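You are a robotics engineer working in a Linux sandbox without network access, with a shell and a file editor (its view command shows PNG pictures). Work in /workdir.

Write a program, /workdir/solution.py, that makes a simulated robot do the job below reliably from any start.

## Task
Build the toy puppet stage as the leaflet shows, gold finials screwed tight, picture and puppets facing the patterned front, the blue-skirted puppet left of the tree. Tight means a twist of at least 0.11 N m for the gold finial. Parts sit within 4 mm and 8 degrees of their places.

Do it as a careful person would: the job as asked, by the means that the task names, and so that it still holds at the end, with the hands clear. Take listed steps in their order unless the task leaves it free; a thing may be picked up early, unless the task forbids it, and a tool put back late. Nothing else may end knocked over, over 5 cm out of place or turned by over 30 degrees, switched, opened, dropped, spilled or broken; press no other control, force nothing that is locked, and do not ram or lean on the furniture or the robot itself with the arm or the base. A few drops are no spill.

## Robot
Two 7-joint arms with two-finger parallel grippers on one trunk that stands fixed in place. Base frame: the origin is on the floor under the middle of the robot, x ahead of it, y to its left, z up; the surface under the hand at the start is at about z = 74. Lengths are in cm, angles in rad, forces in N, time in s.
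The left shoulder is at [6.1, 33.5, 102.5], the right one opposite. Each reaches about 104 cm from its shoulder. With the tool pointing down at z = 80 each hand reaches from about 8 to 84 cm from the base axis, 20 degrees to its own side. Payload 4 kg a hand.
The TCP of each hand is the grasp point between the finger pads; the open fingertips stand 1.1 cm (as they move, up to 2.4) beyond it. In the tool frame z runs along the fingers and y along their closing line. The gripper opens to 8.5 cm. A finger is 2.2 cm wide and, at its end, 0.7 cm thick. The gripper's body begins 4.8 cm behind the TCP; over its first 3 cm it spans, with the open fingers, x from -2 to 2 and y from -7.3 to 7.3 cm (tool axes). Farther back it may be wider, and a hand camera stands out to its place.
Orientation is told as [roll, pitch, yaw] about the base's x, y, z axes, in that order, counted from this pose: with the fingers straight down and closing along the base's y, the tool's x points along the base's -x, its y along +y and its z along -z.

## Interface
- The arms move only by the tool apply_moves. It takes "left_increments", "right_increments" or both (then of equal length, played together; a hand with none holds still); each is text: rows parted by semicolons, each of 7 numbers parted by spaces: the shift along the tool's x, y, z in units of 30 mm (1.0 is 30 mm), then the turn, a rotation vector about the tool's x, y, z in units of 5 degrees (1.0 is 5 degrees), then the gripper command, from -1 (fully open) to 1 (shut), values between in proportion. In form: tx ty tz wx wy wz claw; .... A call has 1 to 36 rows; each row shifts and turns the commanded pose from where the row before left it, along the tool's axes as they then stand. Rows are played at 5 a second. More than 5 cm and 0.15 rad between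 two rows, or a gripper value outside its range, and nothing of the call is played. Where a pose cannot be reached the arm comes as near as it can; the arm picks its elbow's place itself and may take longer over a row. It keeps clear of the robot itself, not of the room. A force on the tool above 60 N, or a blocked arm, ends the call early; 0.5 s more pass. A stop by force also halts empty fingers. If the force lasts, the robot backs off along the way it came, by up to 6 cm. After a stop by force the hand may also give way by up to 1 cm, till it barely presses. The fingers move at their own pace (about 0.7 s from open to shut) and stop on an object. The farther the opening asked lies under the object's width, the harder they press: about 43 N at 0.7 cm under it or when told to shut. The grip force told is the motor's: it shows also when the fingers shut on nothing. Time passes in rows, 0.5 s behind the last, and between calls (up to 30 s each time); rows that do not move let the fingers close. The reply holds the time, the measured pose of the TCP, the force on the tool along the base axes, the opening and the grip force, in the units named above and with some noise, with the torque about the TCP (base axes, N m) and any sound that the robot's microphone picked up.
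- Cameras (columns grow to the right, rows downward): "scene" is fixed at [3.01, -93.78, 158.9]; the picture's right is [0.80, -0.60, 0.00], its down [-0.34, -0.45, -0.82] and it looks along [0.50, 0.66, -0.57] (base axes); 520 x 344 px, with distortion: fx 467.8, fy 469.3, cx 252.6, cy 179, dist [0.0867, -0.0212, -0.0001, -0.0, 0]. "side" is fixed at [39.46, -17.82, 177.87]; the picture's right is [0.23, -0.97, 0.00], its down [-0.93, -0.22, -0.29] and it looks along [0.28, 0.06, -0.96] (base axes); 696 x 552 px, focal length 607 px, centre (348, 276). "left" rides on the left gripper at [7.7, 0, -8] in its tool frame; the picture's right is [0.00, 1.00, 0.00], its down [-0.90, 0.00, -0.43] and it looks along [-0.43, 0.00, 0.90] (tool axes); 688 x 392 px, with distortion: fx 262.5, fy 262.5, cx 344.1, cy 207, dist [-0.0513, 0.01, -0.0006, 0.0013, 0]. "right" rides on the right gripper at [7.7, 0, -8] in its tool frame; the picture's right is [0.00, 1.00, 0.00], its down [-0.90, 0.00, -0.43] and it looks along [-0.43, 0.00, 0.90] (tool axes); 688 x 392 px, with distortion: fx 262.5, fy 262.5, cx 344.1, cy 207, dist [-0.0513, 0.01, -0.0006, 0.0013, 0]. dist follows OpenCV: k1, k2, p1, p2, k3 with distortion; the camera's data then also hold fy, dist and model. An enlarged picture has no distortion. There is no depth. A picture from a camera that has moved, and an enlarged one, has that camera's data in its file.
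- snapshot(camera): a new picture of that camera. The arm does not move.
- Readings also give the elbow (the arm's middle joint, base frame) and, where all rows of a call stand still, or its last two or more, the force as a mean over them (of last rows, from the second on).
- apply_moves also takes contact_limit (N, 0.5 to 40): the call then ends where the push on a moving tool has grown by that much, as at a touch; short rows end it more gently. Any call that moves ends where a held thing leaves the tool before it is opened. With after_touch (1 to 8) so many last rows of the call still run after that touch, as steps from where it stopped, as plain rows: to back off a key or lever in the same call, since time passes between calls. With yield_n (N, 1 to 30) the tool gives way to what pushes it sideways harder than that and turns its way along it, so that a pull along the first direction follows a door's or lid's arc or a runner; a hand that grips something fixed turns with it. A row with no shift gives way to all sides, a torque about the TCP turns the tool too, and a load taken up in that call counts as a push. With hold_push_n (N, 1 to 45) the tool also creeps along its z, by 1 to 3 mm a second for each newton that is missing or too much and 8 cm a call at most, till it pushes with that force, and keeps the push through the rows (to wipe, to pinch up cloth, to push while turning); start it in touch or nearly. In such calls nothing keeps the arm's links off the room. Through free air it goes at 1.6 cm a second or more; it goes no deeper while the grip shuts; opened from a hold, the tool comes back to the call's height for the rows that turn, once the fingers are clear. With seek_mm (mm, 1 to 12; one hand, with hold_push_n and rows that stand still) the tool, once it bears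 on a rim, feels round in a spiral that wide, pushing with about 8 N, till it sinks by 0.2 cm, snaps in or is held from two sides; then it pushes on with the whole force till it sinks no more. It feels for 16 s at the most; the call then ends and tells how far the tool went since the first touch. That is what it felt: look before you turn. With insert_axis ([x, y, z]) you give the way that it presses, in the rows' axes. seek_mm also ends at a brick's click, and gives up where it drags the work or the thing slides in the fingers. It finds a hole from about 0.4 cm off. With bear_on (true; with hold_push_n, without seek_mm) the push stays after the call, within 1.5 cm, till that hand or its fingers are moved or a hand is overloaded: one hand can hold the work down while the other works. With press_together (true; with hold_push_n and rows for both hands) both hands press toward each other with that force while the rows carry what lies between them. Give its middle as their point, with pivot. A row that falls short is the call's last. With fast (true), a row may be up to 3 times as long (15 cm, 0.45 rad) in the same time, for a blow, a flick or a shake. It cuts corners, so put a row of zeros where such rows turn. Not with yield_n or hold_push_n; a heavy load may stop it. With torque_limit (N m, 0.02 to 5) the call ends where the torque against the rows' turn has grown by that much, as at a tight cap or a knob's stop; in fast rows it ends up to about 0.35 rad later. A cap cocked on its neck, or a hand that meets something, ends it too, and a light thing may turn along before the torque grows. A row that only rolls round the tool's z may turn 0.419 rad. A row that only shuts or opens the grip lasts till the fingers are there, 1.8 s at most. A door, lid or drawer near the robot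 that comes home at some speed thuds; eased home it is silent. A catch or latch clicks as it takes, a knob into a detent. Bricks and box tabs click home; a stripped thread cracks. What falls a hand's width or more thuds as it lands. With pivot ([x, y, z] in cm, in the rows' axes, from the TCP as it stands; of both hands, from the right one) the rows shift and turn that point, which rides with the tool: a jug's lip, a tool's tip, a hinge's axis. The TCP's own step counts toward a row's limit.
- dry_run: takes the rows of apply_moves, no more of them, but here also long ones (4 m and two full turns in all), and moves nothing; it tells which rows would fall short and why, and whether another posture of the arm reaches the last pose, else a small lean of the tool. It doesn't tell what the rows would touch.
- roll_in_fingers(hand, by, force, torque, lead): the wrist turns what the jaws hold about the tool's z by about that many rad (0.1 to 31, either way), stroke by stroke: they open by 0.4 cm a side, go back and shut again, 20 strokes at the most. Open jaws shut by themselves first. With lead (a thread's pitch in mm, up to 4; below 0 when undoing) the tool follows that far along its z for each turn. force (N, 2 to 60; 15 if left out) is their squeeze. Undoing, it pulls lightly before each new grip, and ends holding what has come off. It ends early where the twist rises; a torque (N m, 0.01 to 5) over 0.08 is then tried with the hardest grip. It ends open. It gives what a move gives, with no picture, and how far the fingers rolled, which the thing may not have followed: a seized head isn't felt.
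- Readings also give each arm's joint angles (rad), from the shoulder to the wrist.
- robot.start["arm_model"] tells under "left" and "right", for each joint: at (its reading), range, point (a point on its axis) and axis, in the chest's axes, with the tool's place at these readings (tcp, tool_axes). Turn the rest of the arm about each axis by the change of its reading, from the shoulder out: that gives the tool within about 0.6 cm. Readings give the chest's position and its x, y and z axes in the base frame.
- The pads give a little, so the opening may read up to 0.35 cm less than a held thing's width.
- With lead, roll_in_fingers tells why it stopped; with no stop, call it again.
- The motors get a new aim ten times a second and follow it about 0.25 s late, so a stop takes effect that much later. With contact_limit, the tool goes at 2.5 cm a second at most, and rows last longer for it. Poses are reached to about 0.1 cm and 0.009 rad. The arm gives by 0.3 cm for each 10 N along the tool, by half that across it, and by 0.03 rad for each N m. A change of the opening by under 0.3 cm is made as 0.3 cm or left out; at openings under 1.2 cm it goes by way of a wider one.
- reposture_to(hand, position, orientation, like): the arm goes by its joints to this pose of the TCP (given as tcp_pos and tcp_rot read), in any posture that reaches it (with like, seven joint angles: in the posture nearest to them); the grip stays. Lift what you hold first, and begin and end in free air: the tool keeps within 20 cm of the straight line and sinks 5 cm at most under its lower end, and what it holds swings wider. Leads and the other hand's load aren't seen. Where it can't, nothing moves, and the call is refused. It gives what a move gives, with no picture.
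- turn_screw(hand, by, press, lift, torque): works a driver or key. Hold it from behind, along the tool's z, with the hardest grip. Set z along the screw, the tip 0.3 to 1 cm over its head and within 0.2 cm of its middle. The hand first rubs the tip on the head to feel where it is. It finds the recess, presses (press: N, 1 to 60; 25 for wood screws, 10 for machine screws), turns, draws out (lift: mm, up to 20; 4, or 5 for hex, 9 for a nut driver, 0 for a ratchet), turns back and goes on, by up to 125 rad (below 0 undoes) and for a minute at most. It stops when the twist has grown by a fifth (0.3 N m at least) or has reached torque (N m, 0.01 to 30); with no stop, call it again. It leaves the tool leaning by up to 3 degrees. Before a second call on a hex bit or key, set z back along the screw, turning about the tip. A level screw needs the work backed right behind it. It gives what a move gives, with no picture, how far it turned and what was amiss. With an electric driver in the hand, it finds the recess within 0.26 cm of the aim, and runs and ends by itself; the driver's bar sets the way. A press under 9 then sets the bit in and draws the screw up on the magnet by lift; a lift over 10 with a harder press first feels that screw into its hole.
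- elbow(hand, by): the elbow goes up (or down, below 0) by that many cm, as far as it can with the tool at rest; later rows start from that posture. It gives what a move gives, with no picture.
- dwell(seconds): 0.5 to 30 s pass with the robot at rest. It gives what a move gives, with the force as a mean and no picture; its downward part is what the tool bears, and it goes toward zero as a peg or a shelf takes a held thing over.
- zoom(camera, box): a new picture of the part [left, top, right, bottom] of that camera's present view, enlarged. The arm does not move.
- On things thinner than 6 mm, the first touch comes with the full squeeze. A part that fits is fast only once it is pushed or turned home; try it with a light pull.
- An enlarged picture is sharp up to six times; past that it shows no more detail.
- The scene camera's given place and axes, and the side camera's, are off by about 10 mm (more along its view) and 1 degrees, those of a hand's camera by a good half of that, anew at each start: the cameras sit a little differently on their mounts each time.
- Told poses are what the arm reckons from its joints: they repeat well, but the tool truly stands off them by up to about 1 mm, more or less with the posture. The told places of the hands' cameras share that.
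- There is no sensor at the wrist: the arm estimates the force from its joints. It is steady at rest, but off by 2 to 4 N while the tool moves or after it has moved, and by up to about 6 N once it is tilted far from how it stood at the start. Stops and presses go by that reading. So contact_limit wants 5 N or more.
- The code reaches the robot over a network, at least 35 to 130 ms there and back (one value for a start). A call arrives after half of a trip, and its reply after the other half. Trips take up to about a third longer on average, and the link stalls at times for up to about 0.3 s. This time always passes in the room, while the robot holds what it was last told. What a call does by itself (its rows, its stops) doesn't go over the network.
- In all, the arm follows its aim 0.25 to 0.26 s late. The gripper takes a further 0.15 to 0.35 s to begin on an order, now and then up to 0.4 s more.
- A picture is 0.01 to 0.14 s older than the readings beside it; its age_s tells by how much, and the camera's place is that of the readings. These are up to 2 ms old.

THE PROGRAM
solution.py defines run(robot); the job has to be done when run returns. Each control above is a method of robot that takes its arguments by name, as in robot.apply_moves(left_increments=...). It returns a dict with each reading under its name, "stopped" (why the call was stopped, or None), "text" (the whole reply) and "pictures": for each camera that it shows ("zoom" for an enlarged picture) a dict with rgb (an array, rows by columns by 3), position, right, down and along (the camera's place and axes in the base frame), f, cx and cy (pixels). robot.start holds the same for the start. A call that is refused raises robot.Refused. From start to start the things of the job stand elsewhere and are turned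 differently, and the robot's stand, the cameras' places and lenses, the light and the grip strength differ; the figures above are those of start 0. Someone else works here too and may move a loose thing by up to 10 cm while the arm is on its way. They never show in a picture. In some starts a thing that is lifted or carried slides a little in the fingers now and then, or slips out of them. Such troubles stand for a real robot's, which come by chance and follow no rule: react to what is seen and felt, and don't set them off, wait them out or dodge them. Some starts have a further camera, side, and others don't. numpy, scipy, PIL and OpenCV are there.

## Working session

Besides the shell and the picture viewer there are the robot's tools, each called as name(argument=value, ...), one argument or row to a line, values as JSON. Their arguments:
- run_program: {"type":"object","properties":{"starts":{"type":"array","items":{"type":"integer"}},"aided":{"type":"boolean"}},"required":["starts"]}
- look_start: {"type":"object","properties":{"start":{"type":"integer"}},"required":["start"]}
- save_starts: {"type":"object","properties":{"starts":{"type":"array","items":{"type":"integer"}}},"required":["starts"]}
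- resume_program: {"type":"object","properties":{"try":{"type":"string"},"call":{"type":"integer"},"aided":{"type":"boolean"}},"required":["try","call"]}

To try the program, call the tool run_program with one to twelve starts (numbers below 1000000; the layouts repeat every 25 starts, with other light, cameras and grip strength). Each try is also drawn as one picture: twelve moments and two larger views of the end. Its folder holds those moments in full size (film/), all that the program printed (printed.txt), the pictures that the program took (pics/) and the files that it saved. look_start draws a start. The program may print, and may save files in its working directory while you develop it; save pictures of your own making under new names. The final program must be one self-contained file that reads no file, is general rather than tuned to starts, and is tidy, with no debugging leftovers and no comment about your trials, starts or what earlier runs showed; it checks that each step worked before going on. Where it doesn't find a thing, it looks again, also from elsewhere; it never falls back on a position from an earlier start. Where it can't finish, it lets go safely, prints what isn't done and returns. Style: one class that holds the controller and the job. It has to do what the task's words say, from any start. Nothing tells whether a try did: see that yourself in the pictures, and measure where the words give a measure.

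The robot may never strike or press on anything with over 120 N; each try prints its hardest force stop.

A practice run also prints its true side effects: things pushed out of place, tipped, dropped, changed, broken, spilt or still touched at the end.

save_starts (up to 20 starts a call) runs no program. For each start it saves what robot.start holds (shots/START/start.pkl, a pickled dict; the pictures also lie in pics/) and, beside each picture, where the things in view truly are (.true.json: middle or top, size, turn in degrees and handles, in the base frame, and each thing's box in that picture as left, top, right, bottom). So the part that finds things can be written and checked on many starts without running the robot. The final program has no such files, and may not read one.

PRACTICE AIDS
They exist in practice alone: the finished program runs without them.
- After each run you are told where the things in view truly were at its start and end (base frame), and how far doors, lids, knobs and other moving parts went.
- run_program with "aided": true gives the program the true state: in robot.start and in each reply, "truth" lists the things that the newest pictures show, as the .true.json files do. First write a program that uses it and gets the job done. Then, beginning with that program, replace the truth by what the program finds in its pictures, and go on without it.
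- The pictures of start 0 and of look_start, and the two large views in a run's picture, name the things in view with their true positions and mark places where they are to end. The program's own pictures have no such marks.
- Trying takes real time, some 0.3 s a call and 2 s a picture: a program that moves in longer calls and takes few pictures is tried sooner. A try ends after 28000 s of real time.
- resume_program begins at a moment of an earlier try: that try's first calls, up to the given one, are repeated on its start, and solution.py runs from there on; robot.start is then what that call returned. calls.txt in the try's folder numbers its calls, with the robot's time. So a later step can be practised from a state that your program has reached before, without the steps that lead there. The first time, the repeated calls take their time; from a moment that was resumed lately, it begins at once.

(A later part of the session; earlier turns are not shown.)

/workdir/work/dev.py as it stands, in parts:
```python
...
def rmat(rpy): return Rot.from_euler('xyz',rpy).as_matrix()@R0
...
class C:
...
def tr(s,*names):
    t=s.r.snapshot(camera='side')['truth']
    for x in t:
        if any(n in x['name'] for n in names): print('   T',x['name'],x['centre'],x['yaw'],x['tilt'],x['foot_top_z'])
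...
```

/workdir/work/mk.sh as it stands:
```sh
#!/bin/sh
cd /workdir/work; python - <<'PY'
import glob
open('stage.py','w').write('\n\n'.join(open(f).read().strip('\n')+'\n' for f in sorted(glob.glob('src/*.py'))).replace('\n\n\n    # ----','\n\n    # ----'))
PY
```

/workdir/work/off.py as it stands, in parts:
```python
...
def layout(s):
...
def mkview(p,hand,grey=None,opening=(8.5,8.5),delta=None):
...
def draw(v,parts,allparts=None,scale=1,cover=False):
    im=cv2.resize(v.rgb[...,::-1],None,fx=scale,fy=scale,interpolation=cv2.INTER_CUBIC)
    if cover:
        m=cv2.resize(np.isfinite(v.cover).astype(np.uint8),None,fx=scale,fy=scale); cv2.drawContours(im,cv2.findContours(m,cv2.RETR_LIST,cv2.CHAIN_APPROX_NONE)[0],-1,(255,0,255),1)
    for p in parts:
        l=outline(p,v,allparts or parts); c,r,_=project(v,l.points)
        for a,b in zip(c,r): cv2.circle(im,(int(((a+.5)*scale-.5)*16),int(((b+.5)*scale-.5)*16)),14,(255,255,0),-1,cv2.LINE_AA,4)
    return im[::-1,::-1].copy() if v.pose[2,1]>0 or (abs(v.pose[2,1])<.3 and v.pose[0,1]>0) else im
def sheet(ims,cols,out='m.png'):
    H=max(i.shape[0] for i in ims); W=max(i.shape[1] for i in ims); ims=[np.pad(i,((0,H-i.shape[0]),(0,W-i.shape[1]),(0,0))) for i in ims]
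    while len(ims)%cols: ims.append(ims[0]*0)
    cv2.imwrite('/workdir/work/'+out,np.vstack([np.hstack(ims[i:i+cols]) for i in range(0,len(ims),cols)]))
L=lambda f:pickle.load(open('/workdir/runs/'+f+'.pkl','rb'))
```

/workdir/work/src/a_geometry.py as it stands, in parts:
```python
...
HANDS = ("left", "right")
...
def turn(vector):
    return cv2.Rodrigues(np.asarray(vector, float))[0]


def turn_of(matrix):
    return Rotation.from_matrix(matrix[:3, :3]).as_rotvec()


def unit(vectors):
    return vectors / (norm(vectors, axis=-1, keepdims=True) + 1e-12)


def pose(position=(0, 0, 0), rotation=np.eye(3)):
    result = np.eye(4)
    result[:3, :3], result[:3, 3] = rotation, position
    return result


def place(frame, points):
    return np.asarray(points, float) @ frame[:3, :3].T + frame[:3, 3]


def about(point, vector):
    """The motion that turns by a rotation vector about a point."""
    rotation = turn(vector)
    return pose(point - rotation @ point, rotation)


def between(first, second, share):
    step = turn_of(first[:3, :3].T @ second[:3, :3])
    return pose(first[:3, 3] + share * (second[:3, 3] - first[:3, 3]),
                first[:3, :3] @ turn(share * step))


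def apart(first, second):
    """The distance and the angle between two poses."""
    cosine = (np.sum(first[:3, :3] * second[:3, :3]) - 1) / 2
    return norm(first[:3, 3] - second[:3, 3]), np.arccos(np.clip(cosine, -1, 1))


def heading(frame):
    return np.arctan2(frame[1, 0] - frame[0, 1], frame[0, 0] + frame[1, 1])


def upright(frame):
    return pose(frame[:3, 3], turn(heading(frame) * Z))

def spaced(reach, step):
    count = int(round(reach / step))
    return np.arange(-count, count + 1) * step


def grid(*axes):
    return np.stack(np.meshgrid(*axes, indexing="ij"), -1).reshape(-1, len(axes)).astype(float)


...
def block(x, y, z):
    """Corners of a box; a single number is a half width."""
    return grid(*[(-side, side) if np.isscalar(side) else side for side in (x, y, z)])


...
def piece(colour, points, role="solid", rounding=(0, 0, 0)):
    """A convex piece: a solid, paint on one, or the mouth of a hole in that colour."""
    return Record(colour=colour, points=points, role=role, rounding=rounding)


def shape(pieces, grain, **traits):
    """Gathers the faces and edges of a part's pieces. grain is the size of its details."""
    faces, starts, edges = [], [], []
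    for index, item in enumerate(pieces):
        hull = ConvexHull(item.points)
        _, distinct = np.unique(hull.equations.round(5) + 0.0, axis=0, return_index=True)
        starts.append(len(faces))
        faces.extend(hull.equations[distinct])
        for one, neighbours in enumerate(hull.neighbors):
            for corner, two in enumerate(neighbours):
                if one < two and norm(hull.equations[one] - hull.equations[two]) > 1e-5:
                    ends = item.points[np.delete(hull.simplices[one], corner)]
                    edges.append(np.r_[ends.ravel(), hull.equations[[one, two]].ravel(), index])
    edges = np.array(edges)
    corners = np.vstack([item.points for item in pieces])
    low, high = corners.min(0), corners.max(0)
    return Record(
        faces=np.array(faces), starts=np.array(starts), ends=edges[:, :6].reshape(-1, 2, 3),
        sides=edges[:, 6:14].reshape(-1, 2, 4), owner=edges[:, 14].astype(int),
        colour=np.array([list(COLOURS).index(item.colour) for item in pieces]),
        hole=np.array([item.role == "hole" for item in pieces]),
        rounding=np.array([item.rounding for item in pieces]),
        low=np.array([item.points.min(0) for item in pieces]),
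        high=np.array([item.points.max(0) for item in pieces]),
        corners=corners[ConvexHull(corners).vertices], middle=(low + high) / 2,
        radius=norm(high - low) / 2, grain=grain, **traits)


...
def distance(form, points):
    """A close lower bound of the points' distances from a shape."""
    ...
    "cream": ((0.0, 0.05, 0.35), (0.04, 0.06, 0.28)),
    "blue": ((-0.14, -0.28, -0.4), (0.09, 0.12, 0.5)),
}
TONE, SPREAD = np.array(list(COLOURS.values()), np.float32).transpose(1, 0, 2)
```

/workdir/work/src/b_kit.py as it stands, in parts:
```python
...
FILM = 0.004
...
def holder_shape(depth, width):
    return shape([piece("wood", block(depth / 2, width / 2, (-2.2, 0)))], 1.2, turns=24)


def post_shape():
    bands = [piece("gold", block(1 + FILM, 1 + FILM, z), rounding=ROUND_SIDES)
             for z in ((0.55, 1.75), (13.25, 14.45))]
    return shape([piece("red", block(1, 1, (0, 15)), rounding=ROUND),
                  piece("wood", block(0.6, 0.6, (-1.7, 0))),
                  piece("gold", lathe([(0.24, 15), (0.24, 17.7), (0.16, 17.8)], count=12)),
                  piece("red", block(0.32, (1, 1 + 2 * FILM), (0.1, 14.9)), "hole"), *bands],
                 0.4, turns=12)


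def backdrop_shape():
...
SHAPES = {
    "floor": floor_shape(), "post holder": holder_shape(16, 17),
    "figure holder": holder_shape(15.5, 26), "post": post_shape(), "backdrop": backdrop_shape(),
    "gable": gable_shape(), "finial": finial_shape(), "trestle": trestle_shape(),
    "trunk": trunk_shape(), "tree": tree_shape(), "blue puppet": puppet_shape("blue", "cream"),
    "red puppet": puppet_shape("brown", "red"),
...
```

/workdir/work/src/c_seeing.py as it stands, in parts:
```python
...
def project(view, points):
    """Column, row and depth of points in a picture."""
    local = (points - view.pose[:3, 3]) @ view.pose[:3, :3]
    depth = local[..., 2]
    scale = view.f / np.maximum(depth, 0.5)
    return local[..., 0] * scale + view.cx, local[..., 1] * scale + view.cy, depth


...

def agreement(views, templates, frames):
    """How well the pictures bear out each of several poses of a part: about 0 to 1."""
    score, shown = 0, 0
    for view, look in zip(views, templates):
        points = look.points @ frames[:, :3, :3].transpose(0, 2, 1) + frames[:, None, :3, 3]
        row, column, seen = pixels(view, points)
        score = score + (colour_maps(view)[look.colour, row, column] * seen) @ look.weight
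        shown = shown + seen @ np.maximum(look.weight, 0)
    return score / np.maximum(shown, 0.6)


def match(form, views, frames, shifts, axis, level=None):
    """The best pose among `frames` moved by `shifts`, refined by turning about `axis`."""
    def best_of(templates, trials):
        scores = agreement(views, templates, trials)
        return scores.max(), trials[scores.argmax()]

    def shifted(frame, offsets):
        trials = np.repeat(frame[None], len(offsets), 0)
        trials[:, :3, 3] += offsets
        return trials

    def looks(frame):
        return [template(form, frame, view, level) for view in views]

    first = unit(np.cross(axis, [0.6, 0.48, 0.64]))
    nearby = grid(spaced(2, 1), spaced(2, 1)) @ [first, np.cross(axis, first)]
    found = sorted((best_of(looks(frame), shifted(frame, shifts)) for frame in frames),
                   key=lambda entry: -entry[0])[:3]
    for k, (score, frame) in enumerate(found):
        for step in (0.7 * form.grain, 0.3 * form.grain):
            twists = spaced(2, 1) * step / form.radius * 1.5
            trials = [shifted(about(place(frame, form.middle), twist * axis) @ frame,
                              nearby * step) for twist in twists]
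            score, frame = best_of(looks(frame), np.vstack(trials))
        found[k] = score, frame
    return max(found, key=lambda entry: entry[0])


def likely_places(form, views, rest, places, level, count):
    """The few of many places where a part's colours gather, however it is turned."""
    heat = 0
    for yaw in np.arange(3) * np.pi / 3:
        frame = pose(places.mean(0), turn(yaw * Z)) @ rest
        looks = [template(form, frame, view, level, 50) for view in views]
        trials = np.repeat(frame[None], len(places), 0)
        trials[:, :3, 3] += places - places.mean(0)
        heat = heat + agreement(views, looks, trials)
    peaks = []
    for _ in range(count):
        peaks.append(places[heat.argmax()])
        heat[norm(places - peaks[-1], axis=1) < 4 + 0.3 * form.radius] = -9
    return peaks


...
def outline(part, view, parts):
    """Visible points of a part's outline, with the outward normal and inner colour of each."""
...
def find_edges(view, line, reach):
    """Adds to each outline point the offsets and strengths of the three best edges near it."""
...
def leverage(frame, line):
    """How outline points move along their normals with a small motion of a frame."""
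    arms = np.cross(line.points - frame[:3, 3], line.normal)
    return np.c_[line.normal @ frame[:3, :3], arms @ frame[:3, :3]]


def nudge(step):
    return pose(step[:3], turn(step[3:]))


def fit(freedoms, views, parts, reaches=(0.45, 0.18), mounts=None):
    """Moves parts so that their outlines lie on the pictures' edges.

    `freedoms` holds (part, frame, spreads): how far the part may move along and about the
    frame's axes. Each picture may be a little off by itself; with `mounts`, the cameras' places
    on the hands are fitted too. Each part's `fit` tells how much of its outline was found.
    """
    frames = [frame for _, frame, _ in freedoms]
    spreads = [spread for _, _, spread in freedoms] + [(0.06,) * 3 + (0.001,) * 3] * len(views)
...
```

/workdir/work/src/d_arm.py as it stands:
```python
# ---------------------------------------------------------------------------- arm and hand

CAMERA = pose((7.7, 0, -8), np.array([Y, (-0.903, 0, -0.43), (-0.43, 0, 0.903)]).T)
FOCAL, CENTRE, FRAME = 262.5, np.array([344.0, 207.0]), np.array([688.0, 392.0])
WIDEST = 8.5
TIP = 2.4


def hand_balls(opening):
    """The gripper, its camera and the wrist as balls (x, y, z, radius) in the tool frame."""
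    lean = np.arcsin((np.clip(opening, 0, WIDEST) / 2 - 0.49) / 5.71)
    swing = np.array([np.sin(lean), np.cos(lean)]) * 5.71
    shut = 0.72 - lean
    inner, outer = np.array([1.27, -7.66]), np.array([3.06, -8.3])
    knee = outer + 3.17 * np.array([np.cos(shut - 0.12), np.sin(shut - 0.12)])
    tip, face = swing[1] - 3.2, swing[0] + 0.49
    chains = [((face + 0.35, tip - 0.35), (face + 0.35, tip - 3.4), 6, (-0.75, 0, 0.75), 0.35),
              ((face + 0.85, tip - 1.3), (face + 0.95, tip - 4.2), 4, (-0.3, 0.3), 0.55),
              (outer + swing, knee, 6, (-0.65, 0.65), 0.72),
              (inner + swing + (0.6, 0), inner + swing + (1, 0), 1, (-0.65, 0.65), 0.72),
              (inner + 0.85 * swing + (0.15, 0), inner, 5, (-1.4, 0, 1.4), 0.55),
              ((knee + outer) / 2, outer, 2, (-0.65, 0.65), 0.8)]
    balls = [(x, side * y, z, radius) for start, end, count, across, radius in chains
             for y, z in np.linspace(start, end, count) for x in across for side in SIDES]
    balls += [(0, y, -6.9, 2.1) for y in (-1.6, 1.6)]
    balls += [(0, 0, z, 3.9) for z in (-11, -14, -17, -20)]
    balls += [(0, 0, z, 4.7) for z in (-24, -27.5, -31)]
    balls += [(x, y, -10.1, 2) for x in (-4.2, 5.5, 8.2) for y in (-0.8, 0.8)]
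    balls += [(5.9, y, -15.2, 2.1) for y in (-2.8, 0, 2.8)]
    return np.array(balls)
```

```bash
cd /workdir/work && python - <<'EOF'
import re
a=open('src/a_geometry.py').read()
a=a.replace('''    "blue": ((-0.14, -0.28, -0.4), (0.09, 0.12, 0.5)),
''','''    "blue": ((-0.14, -0.28, -0.4), (0.09, 0.12, 0.5)),
    "paper": ((-0.03, -0.04, 0.6), (0.06, 0.09, 0.3)),
    "ink": ((0.15, 0.03, -0.65), (0.09, 0.1, 0.35)),
''')
a=a.replace('''def turn_of(matrix):
    return Rotation.from_matrix(matrix[:3, :3]).as_rotvec()
''','''def turn_of(matrix):
    sine = (matrix[[2, 0, 1], [1, 2, 0]] - matrix[[1, 2, 0], [2, 0, 1]]) / 2
    cosine = (np.trace(matrix[:3, :3]) - 1) / 2
    if cosine < -0.99:
        return Rotation.from_matrix(matrix[:3, :3]).as_rotvec()
    return unit(sine) * np.arctan2(norm(sine), cosine)
''')
a=a.replace('''def place(frame, points):''','''def shifted(frame, offset):
    return pose(offset) @ frame


def place(frame, points):''')
a=a.replace('''def apart(first, second):
    """The distance and the angle between two poses."""
    cosine = (np.sum(first[:3, :3] * second[:3, :3]) - 1) / 2
    return norm(first[:3, 3] - second[:3, 3]), np.arccos(np.clip(cosine, -1, 1))
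''','''def apart(first, second):
    """The distance and the angle between poses."""
    cosine = (np.sum(first[..., :3, :3] * second[..., :3, :3], axis=(-1, -2)) - 1) / 2
    return norm(first[..., :3, 3] - second[..., :3, 3], axis=-1), np.arccos(np.clip(cosine, -1, 1))


def line(first, second, step=1.5, twist=0.07):
    """Poses on the straight way from one pose to another, without the first."""
    length, angle = apart(first, second)
    count = int(max(length / step, angle / twist)) + 1
    return [between(first, second, (k + 1) / count) for k in range(count)]
''')
a=a.replace('''    low, high = corners.min(0), corners.max(0)
    return Record(''','''    low, high = corners.min(0), corners.max(0)
    skin = np.vstack([np.linspace(edge[:3], edge[3:6], int(norm(edge[:3] - edge[3:6]) / 1.2) + 2)
                      for edge in edges])
    return Record(
        skin=skin[np.unique((skin / 0.7).round(), axis=0, return_index=True)[1]],''')
open('src/a_geometry.py','w').write(a)

b=open('src/b_kit.py').read()
b=b.replace('''def post_shape():''','''def leaflet_shape():
    lean = pose(0.6 * Z, turn(np.radians(29) * Y))
    prints = [block((-FILM, 0), y, z) for y, z in (((-17.3, -2.9), (1.55, 8.35)),
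                                                   ((6.7, 13.5), (2.8, 9)))]
    return shape([piece("paper", place(lean, block((0, 0.3), 21, (0, 29.8))))]
                 + [piece("ink", place(lean, patch)) for patch in prints], 1.5, turns=36)


def post_shape():''')
b=b.replace('''"figure holder": holder_shape(15.5, 26), "post": post_shape(), "backdrop": backdrop_shape(),''','''"figure holder": holder_shape(15.5, 26), "leaflet": leaflet_shape(),
    "post": post_shape(), "backdrop": backdrop_shape(),''')
open('src/b_kit.py','w').write(b)

c=open('src/c_seeing.py').read()
c=c.replace('''    def shifted(frame, offsets):
        trials = np.repeat(frame[None], len(offsets), 0)
        trials[:, :3, 3] += offsets
        return trials

''','').replace('''def agreement(''','''def copies(frame, offsets):
    frames = np.repeat(frame[None], len(offsets), 0)
    frames[:, :3, 3] += offsets
    return frames


def agreement(''').replace('shifted(frame, shifts)','copies(frame, shifts)').replace('''[shifted(about(place(frame, form.middle), twist * axis) @ frame,
                              nearby * step)''','''[copies(about(place(frame, form.middle), twist * axis) @ frame,
                             nearby * step)''').replace('''        trials = np.repeat(frame[None], len(places), 0)
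        trials[:, :3, 3] += places - places.mean(0)
        heat = heat + agreement(views, looks, trials)
''','''        heat = heat + agreement(views, looks, copies(frame, places - places.mean(0)))
''')
c=re.sub(r'\bline\b','edge',c)
i=c.index('def fit(')
c=c[:i]+'''def in_view(part, view):
    column, row, depth = project(view, place(part.pose, part.form.middle))
    height, width = view.cover.shape
    margin = 1.5 * part.form.radius * view.f / max(depth - part.form.radius, 1)
    return -margin < column < width + margin and -margin < row < height + margin


def fit(freedoms, views, parts, reaches=(0.45, 0.18), mounts=None):
    """Moves parts so that their outlines lie on the pictures' edges.

    `freedoms` holds (group, frame, spreads): how far a group of parts may move together along
    and about the frame's axes. Each picture may be a little off by itself; with `mounts`, the
    cameras' places on the hands are fitted too. A part's `fit` tells how much of its visible
    outline was found, and its `seen` how long that outline is.
    """
    groups, frames, spreads = (list(column) for column in zip(*freedoms))
    member = {part.name: [any(other is part for other in group) for group in groups]
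              for part in parts}
    moving = [part for part in parts if any(member[part.name])]
    spreads += [(0.08,) * 3 + (0.0015,) * 3] * len(views)
    spreads += [(0.7,) * 3 + (0.015,) * 3] * (2 if mounts else 0)
    stiffness = np.ravel(spreads) ** -2.0
    moved = np.zeros(len(stiffness))
    for part in moving:
        part.fit = part.seen = 0.0
    for reach in reaches:
        edges = []
        for (v, view), (p, part) in itertools.product(enumerate(views), enumerate(moving)):
            edge = outline(part, view, parts) if in_view(part, view) else None
            if edge and len(edge.points):
                find_edges(view, edge, reach)
                slopes = np.zeros((len(edge.points), len(spreads), 6))
                for g in np.flatnonzero(member[part.name]):
                    slopes[:, g] = leverage(frames[g], edge)
                slopes[:, len(groups) + v] = -leverage(view.pose, edge)
                if mounts:
                    slopes[:, HANDS.index(view.hand) - 2] = slopes[:, len(groups) + v]
                edges.append((slopes.reshape(len(slopes), -1), edge.offset, edge.strength,
                              edge.noise, edge.length, np.full(len(slopes), p)))
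        if not edges:
            return
        slopes, offset, strength, noise, length, owner = map(np.concatenate, zip(*edges))
        step = np.zeros(len(stiffness))
        for blur in np.r_[reach * 0.6 * 0.72 ** np.arange(8), 0, 0]:
            width = np.hypot(blur, 1.5 * noise)[:, None]
            odds = strength * np.exp(-0.5 * ((offset - (slopes @ step)[:, None]) / width) ** 2)
            found = odds.sum(1) / (odds.sum(1) + 0.1)
            target = (odds * offset).sum(1) / (odds.sum(1) + 1e-12)
            weighted = slopes.T * (found * length * 2 / (noise ** 2 + (blur / 3) ** 2))
            step = np.linalg.solve(weighted @ slopes + np.diag(stiffness),
                                   weighted @ target - stiffness * moved)
        moved += step
        steps = step.reshape(-1, 6)
        for g, group in enumerate(groups):
            change = frames[g] @ nudge(steps[g]) @ inv(frames[g])
            frames[g] = change @ frames[g]
            for part in group:
                part.pose = change @ part.pose
        for p, part in enumerate(moving):
            part.seen = length[owner == p].sum()
            part.fit = (found * length)[owner == p].sum() / (part.seen + 1)
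        for v, view in enumerate(views):
            shared = steps[HANDS.index(view.hand) - 2] if mounts else 0
            view.pose = view.pose @ nudge(steps[len(groups) + v] + shared)
        for k, hand in enumerate(HANDS if mounts else ()):
            mounts[hand] = mounts[hand] @ nudge(steps[k - 2])
'''
open('src/c_seeing.py','w').write(c)

d=open('src/d_arm.py').read()
i=d.index('def hand_balls')
d='''# ---------------------------------------------------------------------------- arm and hand

WIDEST = 8.5
ROOMY = 4.0


def fingertip(opening):
    """How far the fingertips stand beyond the TCP."""
    return np.sqrt(5.71 ** 2 - (opening / 2 - 0.49) ** 2) - 3.2


'''+d[i:].replace("tip, face = swing[1] - 3.2, swing[0] + 0.49","tip, face = fingertip(opening), opening / 2")+'''

def arm_of(model, chest):
    """An arm's joints as twists in the base frame, with its shoulder and its links' lengths."""
    axes, points = unit(np.array(model["axis"])) @ chest[:3, :3].T, place(chest, model["point"])
    twists = np.zeros((7, 4, 4))
    twists[:, :3, :3], twists[:, :3, 3] = np.cross(np.eye(3), axes[:, None]), np.cross(points, axes)
    rotation = Rotation.from_matrix(np.transpose(model["tool_axes"])).as_matrix()
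    low, high = np.transpose(model["range"])
    arm = Record(at=np.array(model["at"]), low=low, high=high, twists=twists,
                 squares=twists @ twists, tool=chest @ pose(model["tcp"], rotation),
                 lines=np.stack([np.c_[points, np.ones(7)], np.c_[axes, np.zeros(7)]], 2))
    tool, points, axes = forward(arm, np.zeros(7))
    arm.upper, arm.lower, arm.hand = np.diff(np.r_[points[[1, 3, 5], 2], tool[2, 3]])
    arm.shoulder, arm.reach = np.r_[points[0, :2], points[1, 2]], arm.upper + arm.lower - 0.5
    arm.signs, arm.stretched = np.sign(axes[range(7), [2, 1] * 3 + [2]]), tool[:3, :3]
    return arm


def forward(arm, joints):
    """The tool's pose, and a point and the direction of each joint's axis."""
    angles = (joints - arm.at)[:, None, None]
    steps = np.eye(4) + np.sin(angles) * arm.twists + (1 - np.cos(angles)) * arm.squares
    frames = np.array(list(itertools.accumulate(steps, np.matmul)))
    lines = frames @ arm.lines
    return frames[-1] @ arm.tool, lines[:, :3, 0], lines[:, :3, 1]


def wrist_of(arm, tools):
    """From the shoulder to the wrist."""
    return tools[..., :3, 3] - arm.hand * tools[..., :3, 2] - arm.shoulder


def within_reach(arm, tool):
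    """The pose, drawn level toward the shoulder if the arm is too short for it."""
    wrist = wrist_of(arm, tool)
    spare = np.sqrt(max((arm.reach - 0.1) ** 2 - wrist[2] ** 2, 0)) - norm(wrist[:2])
    return shifted(tool, min(spare, 0) * unit(wrist * (1, 1, 0)))


def postures(arm, tool):
    """The joint angles that give a pose, with the elbow swung to various sides."""
    def angles(frames):
        return np.c_[np.arctan2(frames[:, 1, 2], frames[:, 0, 2]), np.arccos(frames[:, 2, 2]),
                     np.arctan2(frames[:, 2, 1], -frames[:, 2, 0])]

    wrist = wrist_of(arm, tool)
    span, ahead = min(norm(wrist), arm.reach), unit(wrist)
    out = np.clip((arm.upper ** 2 - arm.lower ** 2 + span ** 2) / (2 * span), 0, arm.upper - 0.1)
    aside, swings = unit(np.cross(Z, ahead)), spaced(1.2, 0.15)[:, None]
    elbows = out * ahead + np.sqrt(arm.upper ** 2 - out ** 2) * (
        np.cos(swings) * np.cross(ahead, aside) + np.sin(swings) * aside)
    first, second = unit(elbows), unit(span * ahead - elbows)
    hinge = unit(np.cross(first, second))
    upper, lower = (np.stack([np.cross(hinge, link), hinge, link], 2) for link in (first, second))
    joints = np.c_[angles(upper), np.arccos((first * second).sum(1)),
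                   angles(lower.transpose(0, 2, 1) @ tool[:3, :3] @ arm.stretched.T)]
    flipped = joints * (1, 1, 1, 1, 1, -1, 1) + (0, 0, 0, 0, np.pi, 0, np.pi)
    joints = (np.vstack([joints, flipped]) * arm.signs + np.pi) % (2 * np.pi) - np.pi
    return joints[((joints > arm.low + 0.12) & (joints < arm.high - 0.12)).all(1)]


def strain(arm, joints):
    """A cost for postures near the joints' stops or with the elbow swung far out."""
    room = np.minimum(joints - arm.low, arm.high - joints)[..., [0, 1, 2, 4, 5, 6]]
    return (10 * np.maximum(0.5 - room, 0) ** 2).sum(-1) + 0.7 * joints[..., 2] ** 2


def follow(arm, joints, path):
    """The postures in which an arm follows a path with the least motion; None if it cannot."""
    low = np.minimum(arm.low + 0.06, joints - 0.03)
    high = np.maximum(arm.high - 0.06, joints + 0.03)
    trail = []
    for goal in path:
        tool, points, axes = forward(arm, joints)
        error = np.r_[goal[:3, 3] - tool[:3, 3], 30 * turn_of(goal[:3, :3] @ tool[:3, :3].T)]
        slopes = np.c_[np.cross(axes, tool[:3, 3] - points), 30 * axes]
        joints = joints + slopes @ np.linalg.solve(slopes.T @ slopes + 0.5 * np.eye(6), error)
        joints[3] = max(joints[3], 0.15)
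        if (joints < low).any() or (joints > high).any() or norm(error) > 8:
            return None
        trail.append(joints)
    return np.array(trail)


def link_balls(arm, joints):
    """The upper arm and the forearm as balls in the base frame."""
    points = forward(arm, joints)[1]
    return np.vstack([np.linspace([*arm.shoulder, 6], [*points[3], 7], 8),
                      np.linspace([*points[3], 6.5], [*points[5], 5.5], 7)[1:]])


def carried(balls, tools):
    """Balls of the tool frame at each of several poses of the tool."""
    tools = np.reshape(tools, (-1, 4, 4))
    centres = balls[:, :3] @ tools[:, :3, :3].transpose(0, 2, 1) + tools[:, None, :3, 3]
    return np.dstack([centres, np.tile(balls[:, 3], (len(tools), 1))])


def clearance(balls, parts):
    """For each set of balls, the least gap to the parts, up to what counts as roomy."""
    centres, radii = balls[..., :3].reshape(-1, 3), balls[..., 3].ravel()
    gaps = np.full(len(radii), ROOMY)
    for part in parts:
        local, form = place(inv(part.pose), centres), part.form
        outside = np.maximum(form.low.min(0) - local, local - form.high.max(0)).max(1)
        near = outside - radii < gaps
        if near.any():
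            gaps[near] = np.minimum(gaps[near], distance(form, local[near]) - radii[near])
    return gaps.reshape(balls.shape[:-1]).min(-1)


def ball_gap(balls, others):
    """For each set of balls, the least gap to some other balls."""
    spans = (balls[..., :3] ** 2).sum(-1)[..., None] + (others[:, :3] ** 2).sum(1)
    spans = np.sqrt(np.maximum(spans - 2 * balls[..., :3] @ others[:, :3].T, 0))
    return (spans - balls[..., 3:] - others[:, 3]).min((-1, -2))


def paced(path, gaps):
    """One pose a row along a path, slowly at its ends and where things are near."""
    lengths, angles = apart(path[:-1], path[1:])
    swept = lengths + 12 * angles
    from_end = np.minimum(np.cumsum(swept), np.cumsum(swept[::-1])[::-1])
    stride = np.minimum(1.2 + 1.1 * np.maximum(gaps[1:], 0), 0.8 + 0.6 * from_end)
    clock = np.r_[0, np.cumsum(np.max([swept / stride, lengths / 4.5, angles / 0.14], 0) + 1e-6)]
    marks = np.interp(np.linspace(0, clock[-1], int(clock[-1]) + 2)[1:], clock, range(len(path)))
    starts = np.minimum(marks.astype(int), len(path) - 2)
    return [between(path[k], path[k + 1], mark - k) for k, mark in zip(starts, marks)]
'''
open('src/d_arm.py','w').write(d)
EOF
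sh mk.sh; cat > t.py <<'EOF'
from off import *
from dev import rmat
import glob
err=[]
for s in range(0,25,3):
    st=pickle.load(open('/workdir/shots/%d/start.pkl'%s,'rb')); chest=pose(st['chest position'],np.transpose(st['chest axes']))
    for h in HANDS:
        a=arm_of(st['arm_model'][h],chest); q=np.array(st[h+'_joint angles']); T=pose(st[h+'_tcp_pos'],rmat(st[h+'_tcp_rot']))
        Q=postures(a,T); e=max(apart(forward(a,k)[0],T)[0] for k in Q)
        p=st['pictures'][h]; C=inv(T)@pose(p['position'],np.c_[p['right'],p['down'],p['along']])
        print(s,h,a.shoulder,a.upper,a.lower,a.hand,apart(forward(a,q)[0],T)[0].round(3),len(Q),e.round(2),abs(Q-q).max(1).min().round(2),C[:3,3],C[:3,2],st['chest position'])
t=time.time(); P=line(T,shifted(T,(20,0,-10))); tr=follow(a,q,P); print(len(P),time.time()-t,apart(forward(a,tr[-1])[0],P[-1]))
print({k:len(f.skin) for k,f in SHAPES.items()},len(hand_balls(3)))
for s in(1,3,7,12):
    M=pickle.load(open('mount%d.pkl'%s,'rb')); V=[]
    for h in HANDS:
        v=mkview(L('016_start%d/s_'%s+h),h); v.pose=v.pose@M[h]; V.append(v)
    t=time.time(); F=layout(s)[0].pose; form=SHAPES['leaflet']
    sc,fr=match(form,V,[F@pose((15,0,-2.4),turn(y*Z)) for y in spaced(.4,.1)],grid(spaced(9,1),spaced(12,1),[0]),Z)
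    p=Record(name='l',form=form,pose=fr); fit([([p],fr,(1,1,.1,.01,.03,.1))],V,[p],(1.2,.5))
    print(s,sc,p.fit,(inv(F)@p.pose)[:3,3],np.degrees(heading(inv(F)@p.pose)),time.time()-t)
    err+=[draw(v,[p]) for v in V]
sheet(err,2)
EOF
python t.py
```

```text
0 left [  6.    33.   102.48] 42.075245286556324 31.430713932782226 30.950023027480313 0.053 27 1.92 0.13 [ 7.596  0.005 -7.995] [-0.431  0.     0.902] [0.0, -0.0, 102.48]
0 right [  6.   -33.   102.48] 42.07829296032412 31.442661587047837 30.950038444455828 0.042 27 2.0 0.03 [ 7.714 -0.11  -7.966] [-0.43   0.     0.903] [0.0, -0.0, 102.48]
3 left [  6.    32.99 102.47] 42.07309553281689 31.44440510777534 30.950008627576892 0.069 27 2.04 0.12 [ 7.75 -0.1  -8.02] [-0.429 -0.     0.903] [0.0, -0.01, 102.47]
3 right [  6.   -33.01 102.47] 42.076051102606556 31.438546838004214 30.950241989094508 0.059 28 1.83 0.06 [ 7.794  0.122 -7.955] [-0.429  0.     0.903] [0.0, -0.01, 102.47]
6 left [  6.    32.99 102.49] 42.07740883976287 31.440767982911723 30.950166042131087 0.043 27 1.96 0.06 [ 7.655 -0.112 -7.997] [-0.43  -0.001  0.903] [-0.0, -0.01, 102.49]
6 right [  6.   -33.01 102.49] 42.08132473205417 31.437064464946275 30.95009732858921 0.031 28 1.81 0.09 [ 7.844  0.01  -7.926] [-0.43  -0.     0.903] [-0.0, -0.01, 102.49]
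9 left [  6.01  33.02 102.48] 42.07274815728938 31.43673808135304 30.95000178002556 0.092 26 1.87 0.16 [ 7.61  -0.025 -8.04 ] [-0.43  -0.002  0.903] [0.01, 0.02, 102.48]
9 right [  6.01 -32.98 102.48] 42.07999294899152 31.43499601530675 30.950009210730514 0.025 28 1.96 0.06 [ 7.97 -0.1  -7.86] [-0.431 -0.002  0.902] [0.01, 0.02, 102.48]
12 left [  6.01  32.99 102.49] 42.07216106002414 31.433818698326917 30.950051401105924 0.01 27 1.92 0.12 [ 7.624  0.045 -8.005] [-0.43  -0.002  0.903] [0.01, -0.01, 102.49]
12 right [  6.01 -33.01 102.49] 42.075590963174434 31.43000707084778 30.950025570454983 0.112 27 1.93 0.05 [ 7.644 -0.08  -7.985] [-0.43  -0.001  0.903] [0.01, -0.01, 102.49]
15 left [  5.99  33.   102.48] 42.071846671166796 31.445636876390978 30.950003924302507 0.068 27 1.82 0.08 [ 7.67  0.11 -8.01] [-0.431 -0.001  0.902] [-0.01, -0.0, 102.48]
15 right [  5.99 -33.   102.48] 42.075779186111546 31.442517620412445 30.949994765879865 0.048 27 1.85 0.07 [ 7.61 -0.06 -7.93] [-0.431 -0.001  0.902] [-0.01, -0.0, 102.48]
18 left [  6.01  32.99 102.49] 42.07968954028212 31.43486139807092 30.94999897780238 0.046 26 1.94 0.16 [ 7.69  0.04 -8.  ] [-0.43   0.001  0.903] [0.01, -0.01, 102.49]
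18 right [  6.01 -33.01 102.49] 42.07953842671185 31.441811799338495 30.950018959916974 0.034 27 1.96 0.07 [ 7.664 -0.145 -7.955] [-0.429  0.002  0.904] [0.01, -0.01, 102.49]
21 left [  5.99  33.01 102.48] 42.077172651155976 31.4436475633307 30.950024374010923 0.016 27 1.94 0.15 [ 7.776 -0.05  -7.984] [-0.432 -0.001  0.902] [-0.01, 0.01, 102.48]
21 right [  5.99 -32.99 102.48] 42.075415250137254 31.432173996244813 30.949997251026787 0.048 28 1.95 0.07 [ 7.71  0.14 -7.98] [-0.431 -0.001  0.902] [-0.01, 0.01, 102.48]
24 left [  5.98  33.   102.49] 42.07482941820457 31.436680828827605 30.95000138779676 0.063 27 1.95 0.16 [ 7.74  0.08 -8.02] [-0.429  0.001  0.903] [-0.02, -0.0, 102.49]
24 right [  5.98 -33.   102.49] 42.08134359914449 31.438650293761526 30.950022990777427 0.065 28 1.82 0.08 [ 7.542  0.015 -7.988] [-0.429  0.002  0.903] [-0.02, -0.0, 102.49]
15 0.0021567344665527344 (np.float64(0.07349751423969689), np.float64(0.0009033088529459116))
{'floor': 184, 'post holder': 120, 'figure holder': 144, 'leaflet': 208, 'post': 111, 'backdrop': 180, 'gable': 155, 'finial': 57, 'trestle': 80, 'trunk': 273, 'tree': 39, 'blue puppet': 115, 'red puppet': 115} 136
1 0.40348238545127896 0.7113164221348536 [15.381 -0.42  -2.71 ] 3.799065603975244 0.4338831901550293
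3 0.3741693845609338 0.766795613103259 [15.19   3.3   -2.489] 1.5898142264699502 0.44844675064086914
7 0.447084584380654 0.7286189331725461 [12.737  0.167 -2.44 ] -10.439878840169735 0.426316499710083
12 0.44994167992563067 0.750908465733295 [17.291 -0.39  -2.527] -0.8582126604284581 0.4389183521270752
```

View /workdir/work/m.png

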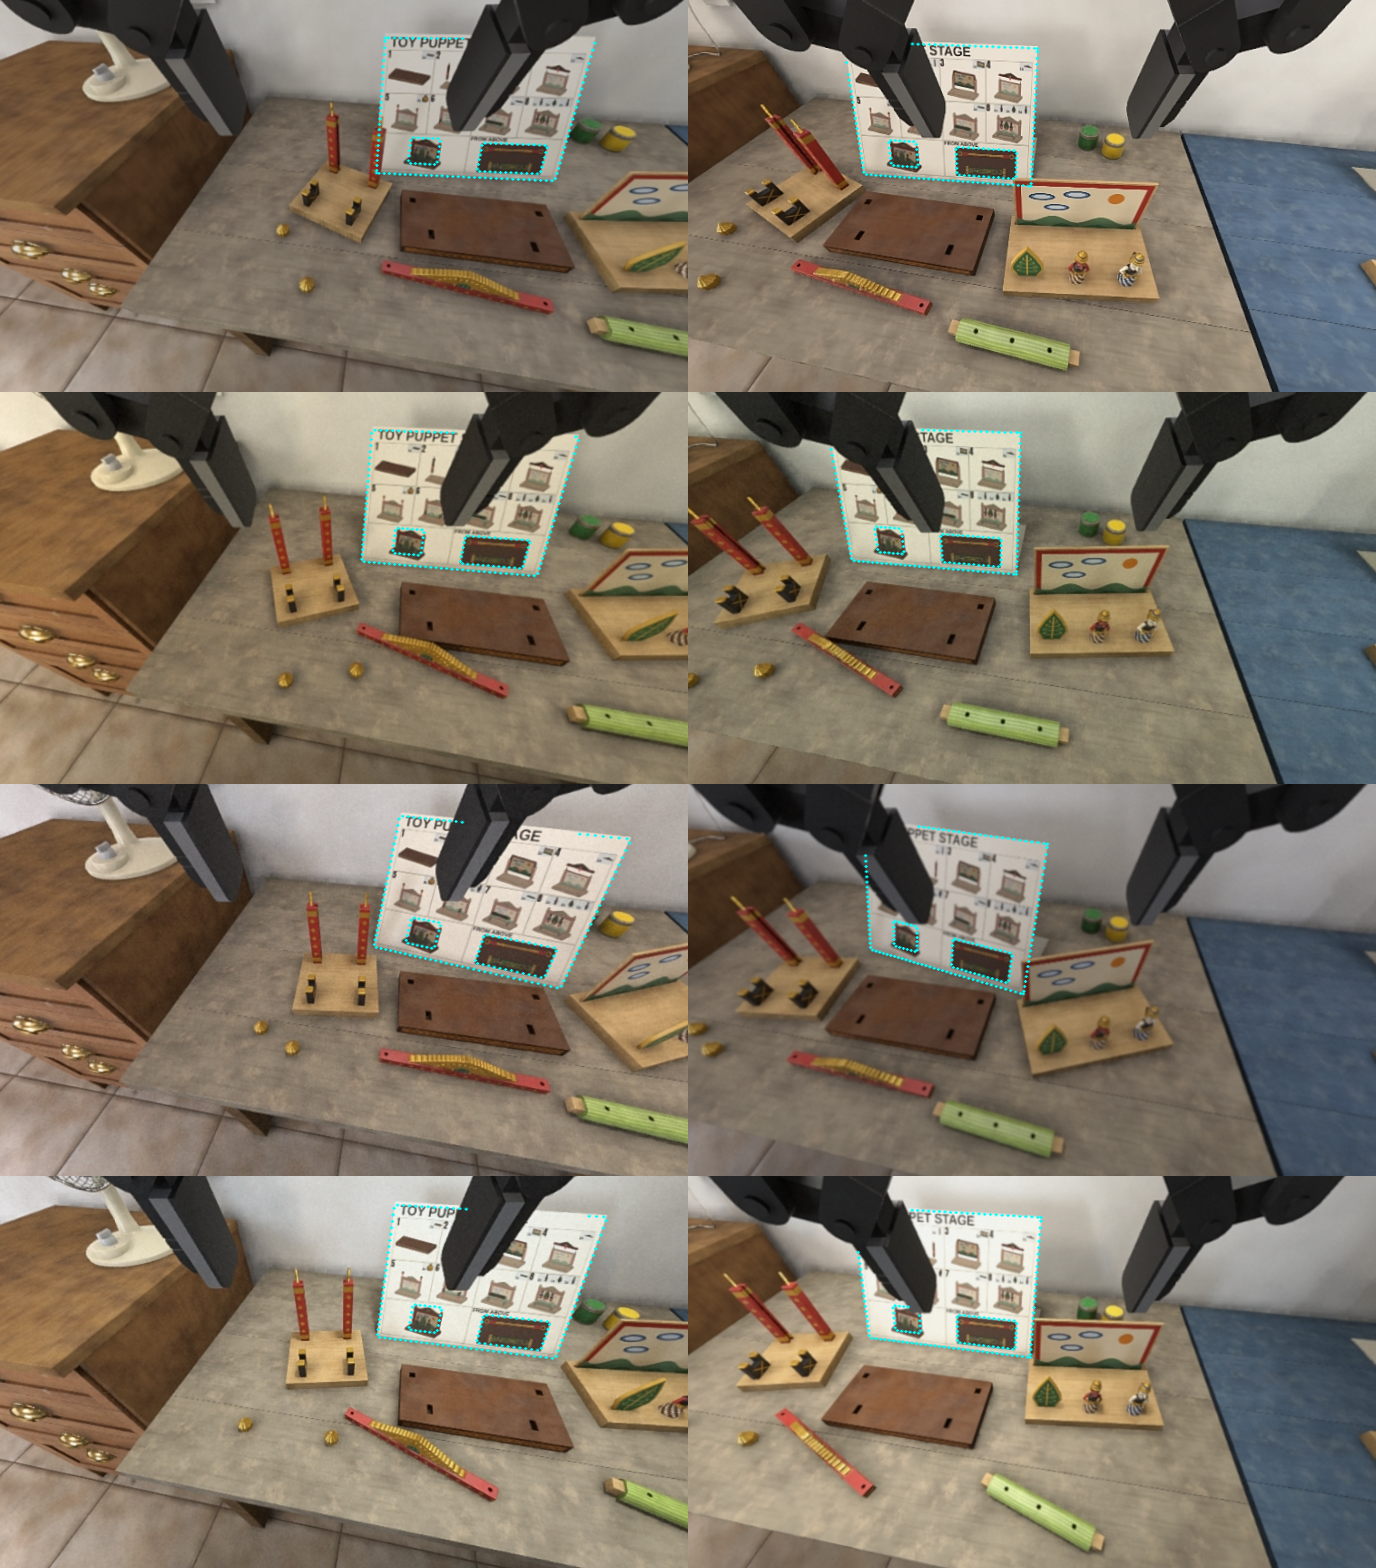

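```bash
cd /workdir/work && cat > t.py <<'EOF'
from off import *
import glob
for d in('016_start1','016_start3','005_start0'):
  for f in sorted(glob.glob('/workdir/runs/%s/*.pkl'%d))[:12]:
    p=pickle.load(open(f,'rb'))
    C=[inv(pose(*p['tcp'][h]))@pose(p['position'],np.c_[p['right'],p['down'],p['along']]) for h in HANDS]
    k=np.argmin([norm(c[:3,3]) for c in C]); print(f[14:],HANDS[k],C[k][:3,3],C[k][:3,2],C[k][:3,0],p['position'],p['f'],p['cx'],p['cy'],p['rgb'].shape)
print(p.keys())
EOF
python t.py; cat ../runs/016_start3/solution.py; grep -h -o "stopped[^']*" ../runs/*/printed.txt | sort | uniq -c | sort -rn | head -20
```

```text
016_start1/s_left.pkl left [ 7.609  0.049 -7.954] [-0.43  -0.001  0.903] [-0.001  1.     0.001] [ 38.04  15.03 120.03] 262.5 344.1 207.0 (392, 688, 3)
016_start1/s_right.pkl right [ 7.649 -0.134 -7.947] [-0.43  -0.001  0.903] [-0.     1.     0.001] [ 38.06 -35.13 120.01] 262.5 344.1 207.0 (392, 688, 3)
016_start1/z_finial.pkl left [ 7.609  0.059 -7.954] [-0.43  -0.001  0.903] [-0.001  1.     0.001] [ 38.04  15.04 120.03] 1541.6 -22.3 439.7 (389, 688, 3)
016_start1/z_gable.pkl left [ 7.603  0.059 -7.941] [-0.429 -0.001  0.903] [-0.001  1.     0.001] [ 38.05  15.04 120.02] 487.3 575.5 379.9 (389, 688, 3)
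016_start1/z_post.pkl left [ 7.609  0.059 -7.954] [-0.43  -0.001  0.903] [-0.001  1.     0.001] [ 38.04  15.04 120.03] 556.9 322.9 102.9 (389, 688, 3)
016_start1/z_puppet.pkl right [ 7.649 -0.134 -7.947] [-0.43  -0.001  0.903] [0.    1.    0.001] [ 38.06 -35.13 120.01] 547.1 449.6 367.5 (389, 688, 3)
016_start1/z_trestle.pkl left [ 7.6    0.059 -7.951] [-0.429 -0.001  0.903] [-0.001  1.     0.001] [ 38.05  15.04 120.03] 1552.3 147.7 251.6 (389, 688, 3)
016_start1/z_trunk.pkl right [ 7.649 -0.134 -7.947] [-0.43  -0.001  0.903] [0.    1.    0.001] [ 38.06 -35.13 120.01] 617.1 297.4 506.7 (389, 688, 3)
016_start3/s_left.pkl left [ 7.725 -0.063 -8.052] [-0.43   0.     0.903] [ 0.  1. -0.] [ 37.91  14.96 120.02] 262.5 344.1 207.0 (392, 688, 3)
016_start3/s_right.pkl right [ 7.806  0.121 -7.984] [-0.429  0.     0.904] [ 0.  1. -0.] [ 37.94 -34.85 119.99] 262.5 344.1 207.0 (392, 688, 3)
016_start3/z_finial.pkl left [ 7.725 -0.063 -8.052] [-0.43   0.     0.903] [ 0.001  1.    -0.   ] [ 37.91  14.96 120.02] 1520.8 404.7 734.5 (389, 688, 3)
016_start3/z_gable.pkl left [ 7.725 -0.063 -8.052] [-0.43   0.001  0.903] [ 0.001  1.    -0.   ] [ 37.91  14.96 120.02] 491.6 509.5 344.6 (389, 688, 3)
016_start3/z_post.pkl left [ 7.725 -0.053 -8.052] [-0.43   0.     0.903] [ 0.001  1.    -0.   ] [ 37.91  14.97 120.02] 551.2 196.9 123.6 (389, 688, 3)
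016_start3/z_puppet.pkl right [ 7.806  0.141 -7.984] [-0.429  0.     0.904] [ 0.  1. -0.] [ 37.94 -34.83 119.99] 547.7 490.7 306.3 (389, 688, 3)
016_start3/z_trestle.pkl left [ 7.725 -0.063 -8.052] [-0.43   0.     0.903] [ 0.001  1.    -0.   ] [ 37.91  14.96 120.02] 1543.8 17.5 341.5 (389, 688, 3)
016_start3/z_trunk.pkl right [ 7.796  0.141 -7.981] [-0.429  0.     0.904] [ 0.  1. -0.] [ 37.95 -34.83 119.99] 615.8 267.5 506.4 (389, 688, 3)
005_start0/cal0_0.pkl right [ 7.754 -0.13  -7.956] [-0.429  0.     0.903] [-0.  1. -0.] [ 55.45 -11.18 101.66] 262.5 344.1 207.0 (392, 688, 3)
005_start0/cal0_1.pkl right [ 7.764 -0.13  -7.956] [-0.429  0.     0.903] [-0.  1. -0.] [ 55.44 -11.18 101.66] 505.3 344.5 195.9 (389, 688, 3)
005_start0/cal10_0.pkl left [ 7.77   0.007 -7.942] [-0.431 -0.     0.902] [-0.  1.  0.] [ 63.35 -10.96 104.09] 262.5 344.1 207.0 (392, 688, 3)
005_start0/cal10_1.pkl left [ 7.779  0.007 -7.936] [-0.431 -0.     0.902] [-0.  1.  0.] [ 63.36 -10.96 104.09] 505.3 345.4 192.4 (389, 688, 3)
005_start0/cal11_0.pkl left [ 7.735 -0.077 -7.939] [-0.43  -0.001  0.903] [-0.     1.     0.001] [ 60.37  -5.57 100.77] 262.5 344.1 207.0 (392, 688, 3)
005_start0/cal11_1.pkl left [ 7.735 -0.077 -7.939] [-0.43  -0.001  0.903] [-0.     1.     0.001] [ 60.37  -5.57 100.77] 505.3 343.7 193.0 (389, 688, 3)
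005_start0/cal1_0.pkl right [ 7.744 -0.106 -7.974] [-0.43   0.001  0.903] [-0.001  1.    -0.001] [ 46.52 -11.17  95.09] 262.5 344.1 207.0 (392, 688, 3)
005_start0/cal1_1.pkl right [ 7.744 -0.106 -7.974] [-0.43   0.001  0.903] [-0.001  1.    -0.001] [ 46.52 -11.17  95.09] 505.3 344.1 193.5 (389, 688, 3)
005_start0/cal2_0.pkl right [ 7.633 -0.119 -7.967] [-0.43  -0.     0.903] [-0.  1.  0.] [ 61.44  -4.81 100.7 ] 262.5 344.1 207.0 (392, 688, 3)
005_start0/cal2_1.pkl right [ 7.634 -0.119 -7.977] [-0.431  0.     0.903] [0. 1. 0.] [ 61.44  -4.81 100.71] 505.1 346.2 192.5 (389, 688, 3)
005_start0/cal3_0.pkl right [ 7.531 -0.043 -7.968] [-0.429 -0.001  0.903] [-0.001  1.     0.001] [67.31  0.1  99.88] 262.5 344.1 207.0 (392, 688, 3)
005_start0/cal3_1.pkl right [ 7.531 -0.043 -7.968] [-0.429 -0.001  0.903] [-0.001  1.     0.001] [67.31  0.1  99.88] 505.3 345.8 195.1 (389, 688, 3)
dict_keys(['position', 'right', 'down', 'along', 'f', 'cx', 'cy', 'age_s', 'rgb', 'tcp'])
import sys,os,time,json; sys.path.insert(0,'/workdir/work')
from dev import *
def run(robot):
    c=C(robot); t0=time.time(); import io,contextlib
    T={}
    for t in robot.start['truth']: T.setdefault(t['name'],[]).append(t)
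    with contextlib.redirect_stdout(io.StringIO()):
        R=rmat([0,-.3,0])
        for h,y in(('right',-35),('left',15)): c.go(h,np.array([38,y,120])-R@CAM,R,step=4.5)
        for h in('left','right'): c.snap(h,'s_'+h)
        for n,h,m in(('grooved stage post','left',2.2),('gold finial','left',6),('black trestle','left',6),('red-faced little puppet','right',2.2),('green banana trunk','right',2.5),('carved gable','left',2)):
            if n in T: c.zoom(h,T[n][0]['centre'],m,'z_'+n.split()[-1])
    json.dump(robot.start['truth'],open('truth.json','w'))
    print('wall',round(t0)%10000,round(time.time())%10000,c.last['time'],os.getpid())
      6 stopped in row 10 (left hand): the force on the tool changed by as much as was asked; the commanded pose now lies on the row
      4 stopped in row 9 (left hand): the force on the tool changed by as much as was asked; the commanded pose now lies on the row
      4 stopped in row 3 (left hand): it sank and bears again, or is held from two sides; the commanded pose is now the measured one
      2 stopped in row 8 (left hand): the force on the tool changed by as much as was asked; the commanded pose now lies on the row
      2 stopped in row 6 (left hand): the force on the tool changed by as much as was asked; the commanded pose now lies on the row
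      2 stopped in row 20 (left hand): the force on the tool changed by as much as was asked; the commanded pose now lies on the row
      2 stopped in row 19 (left hand): the force on the tool changed by as much as was asked; the commanded pose now lies on the row
      1 stopped: the twist at the wrist rose to the torque asked for
      1 stopped in row 6 (right hand): the force on the tool changed by as muc [-0.1, -0.5, 2.2] 0.61 []
      1 stopped in row 19 (left hand): the force on the tool changed by as muc [1.2, -0.6, 1.6] 2.0 []
      1 stopped
```

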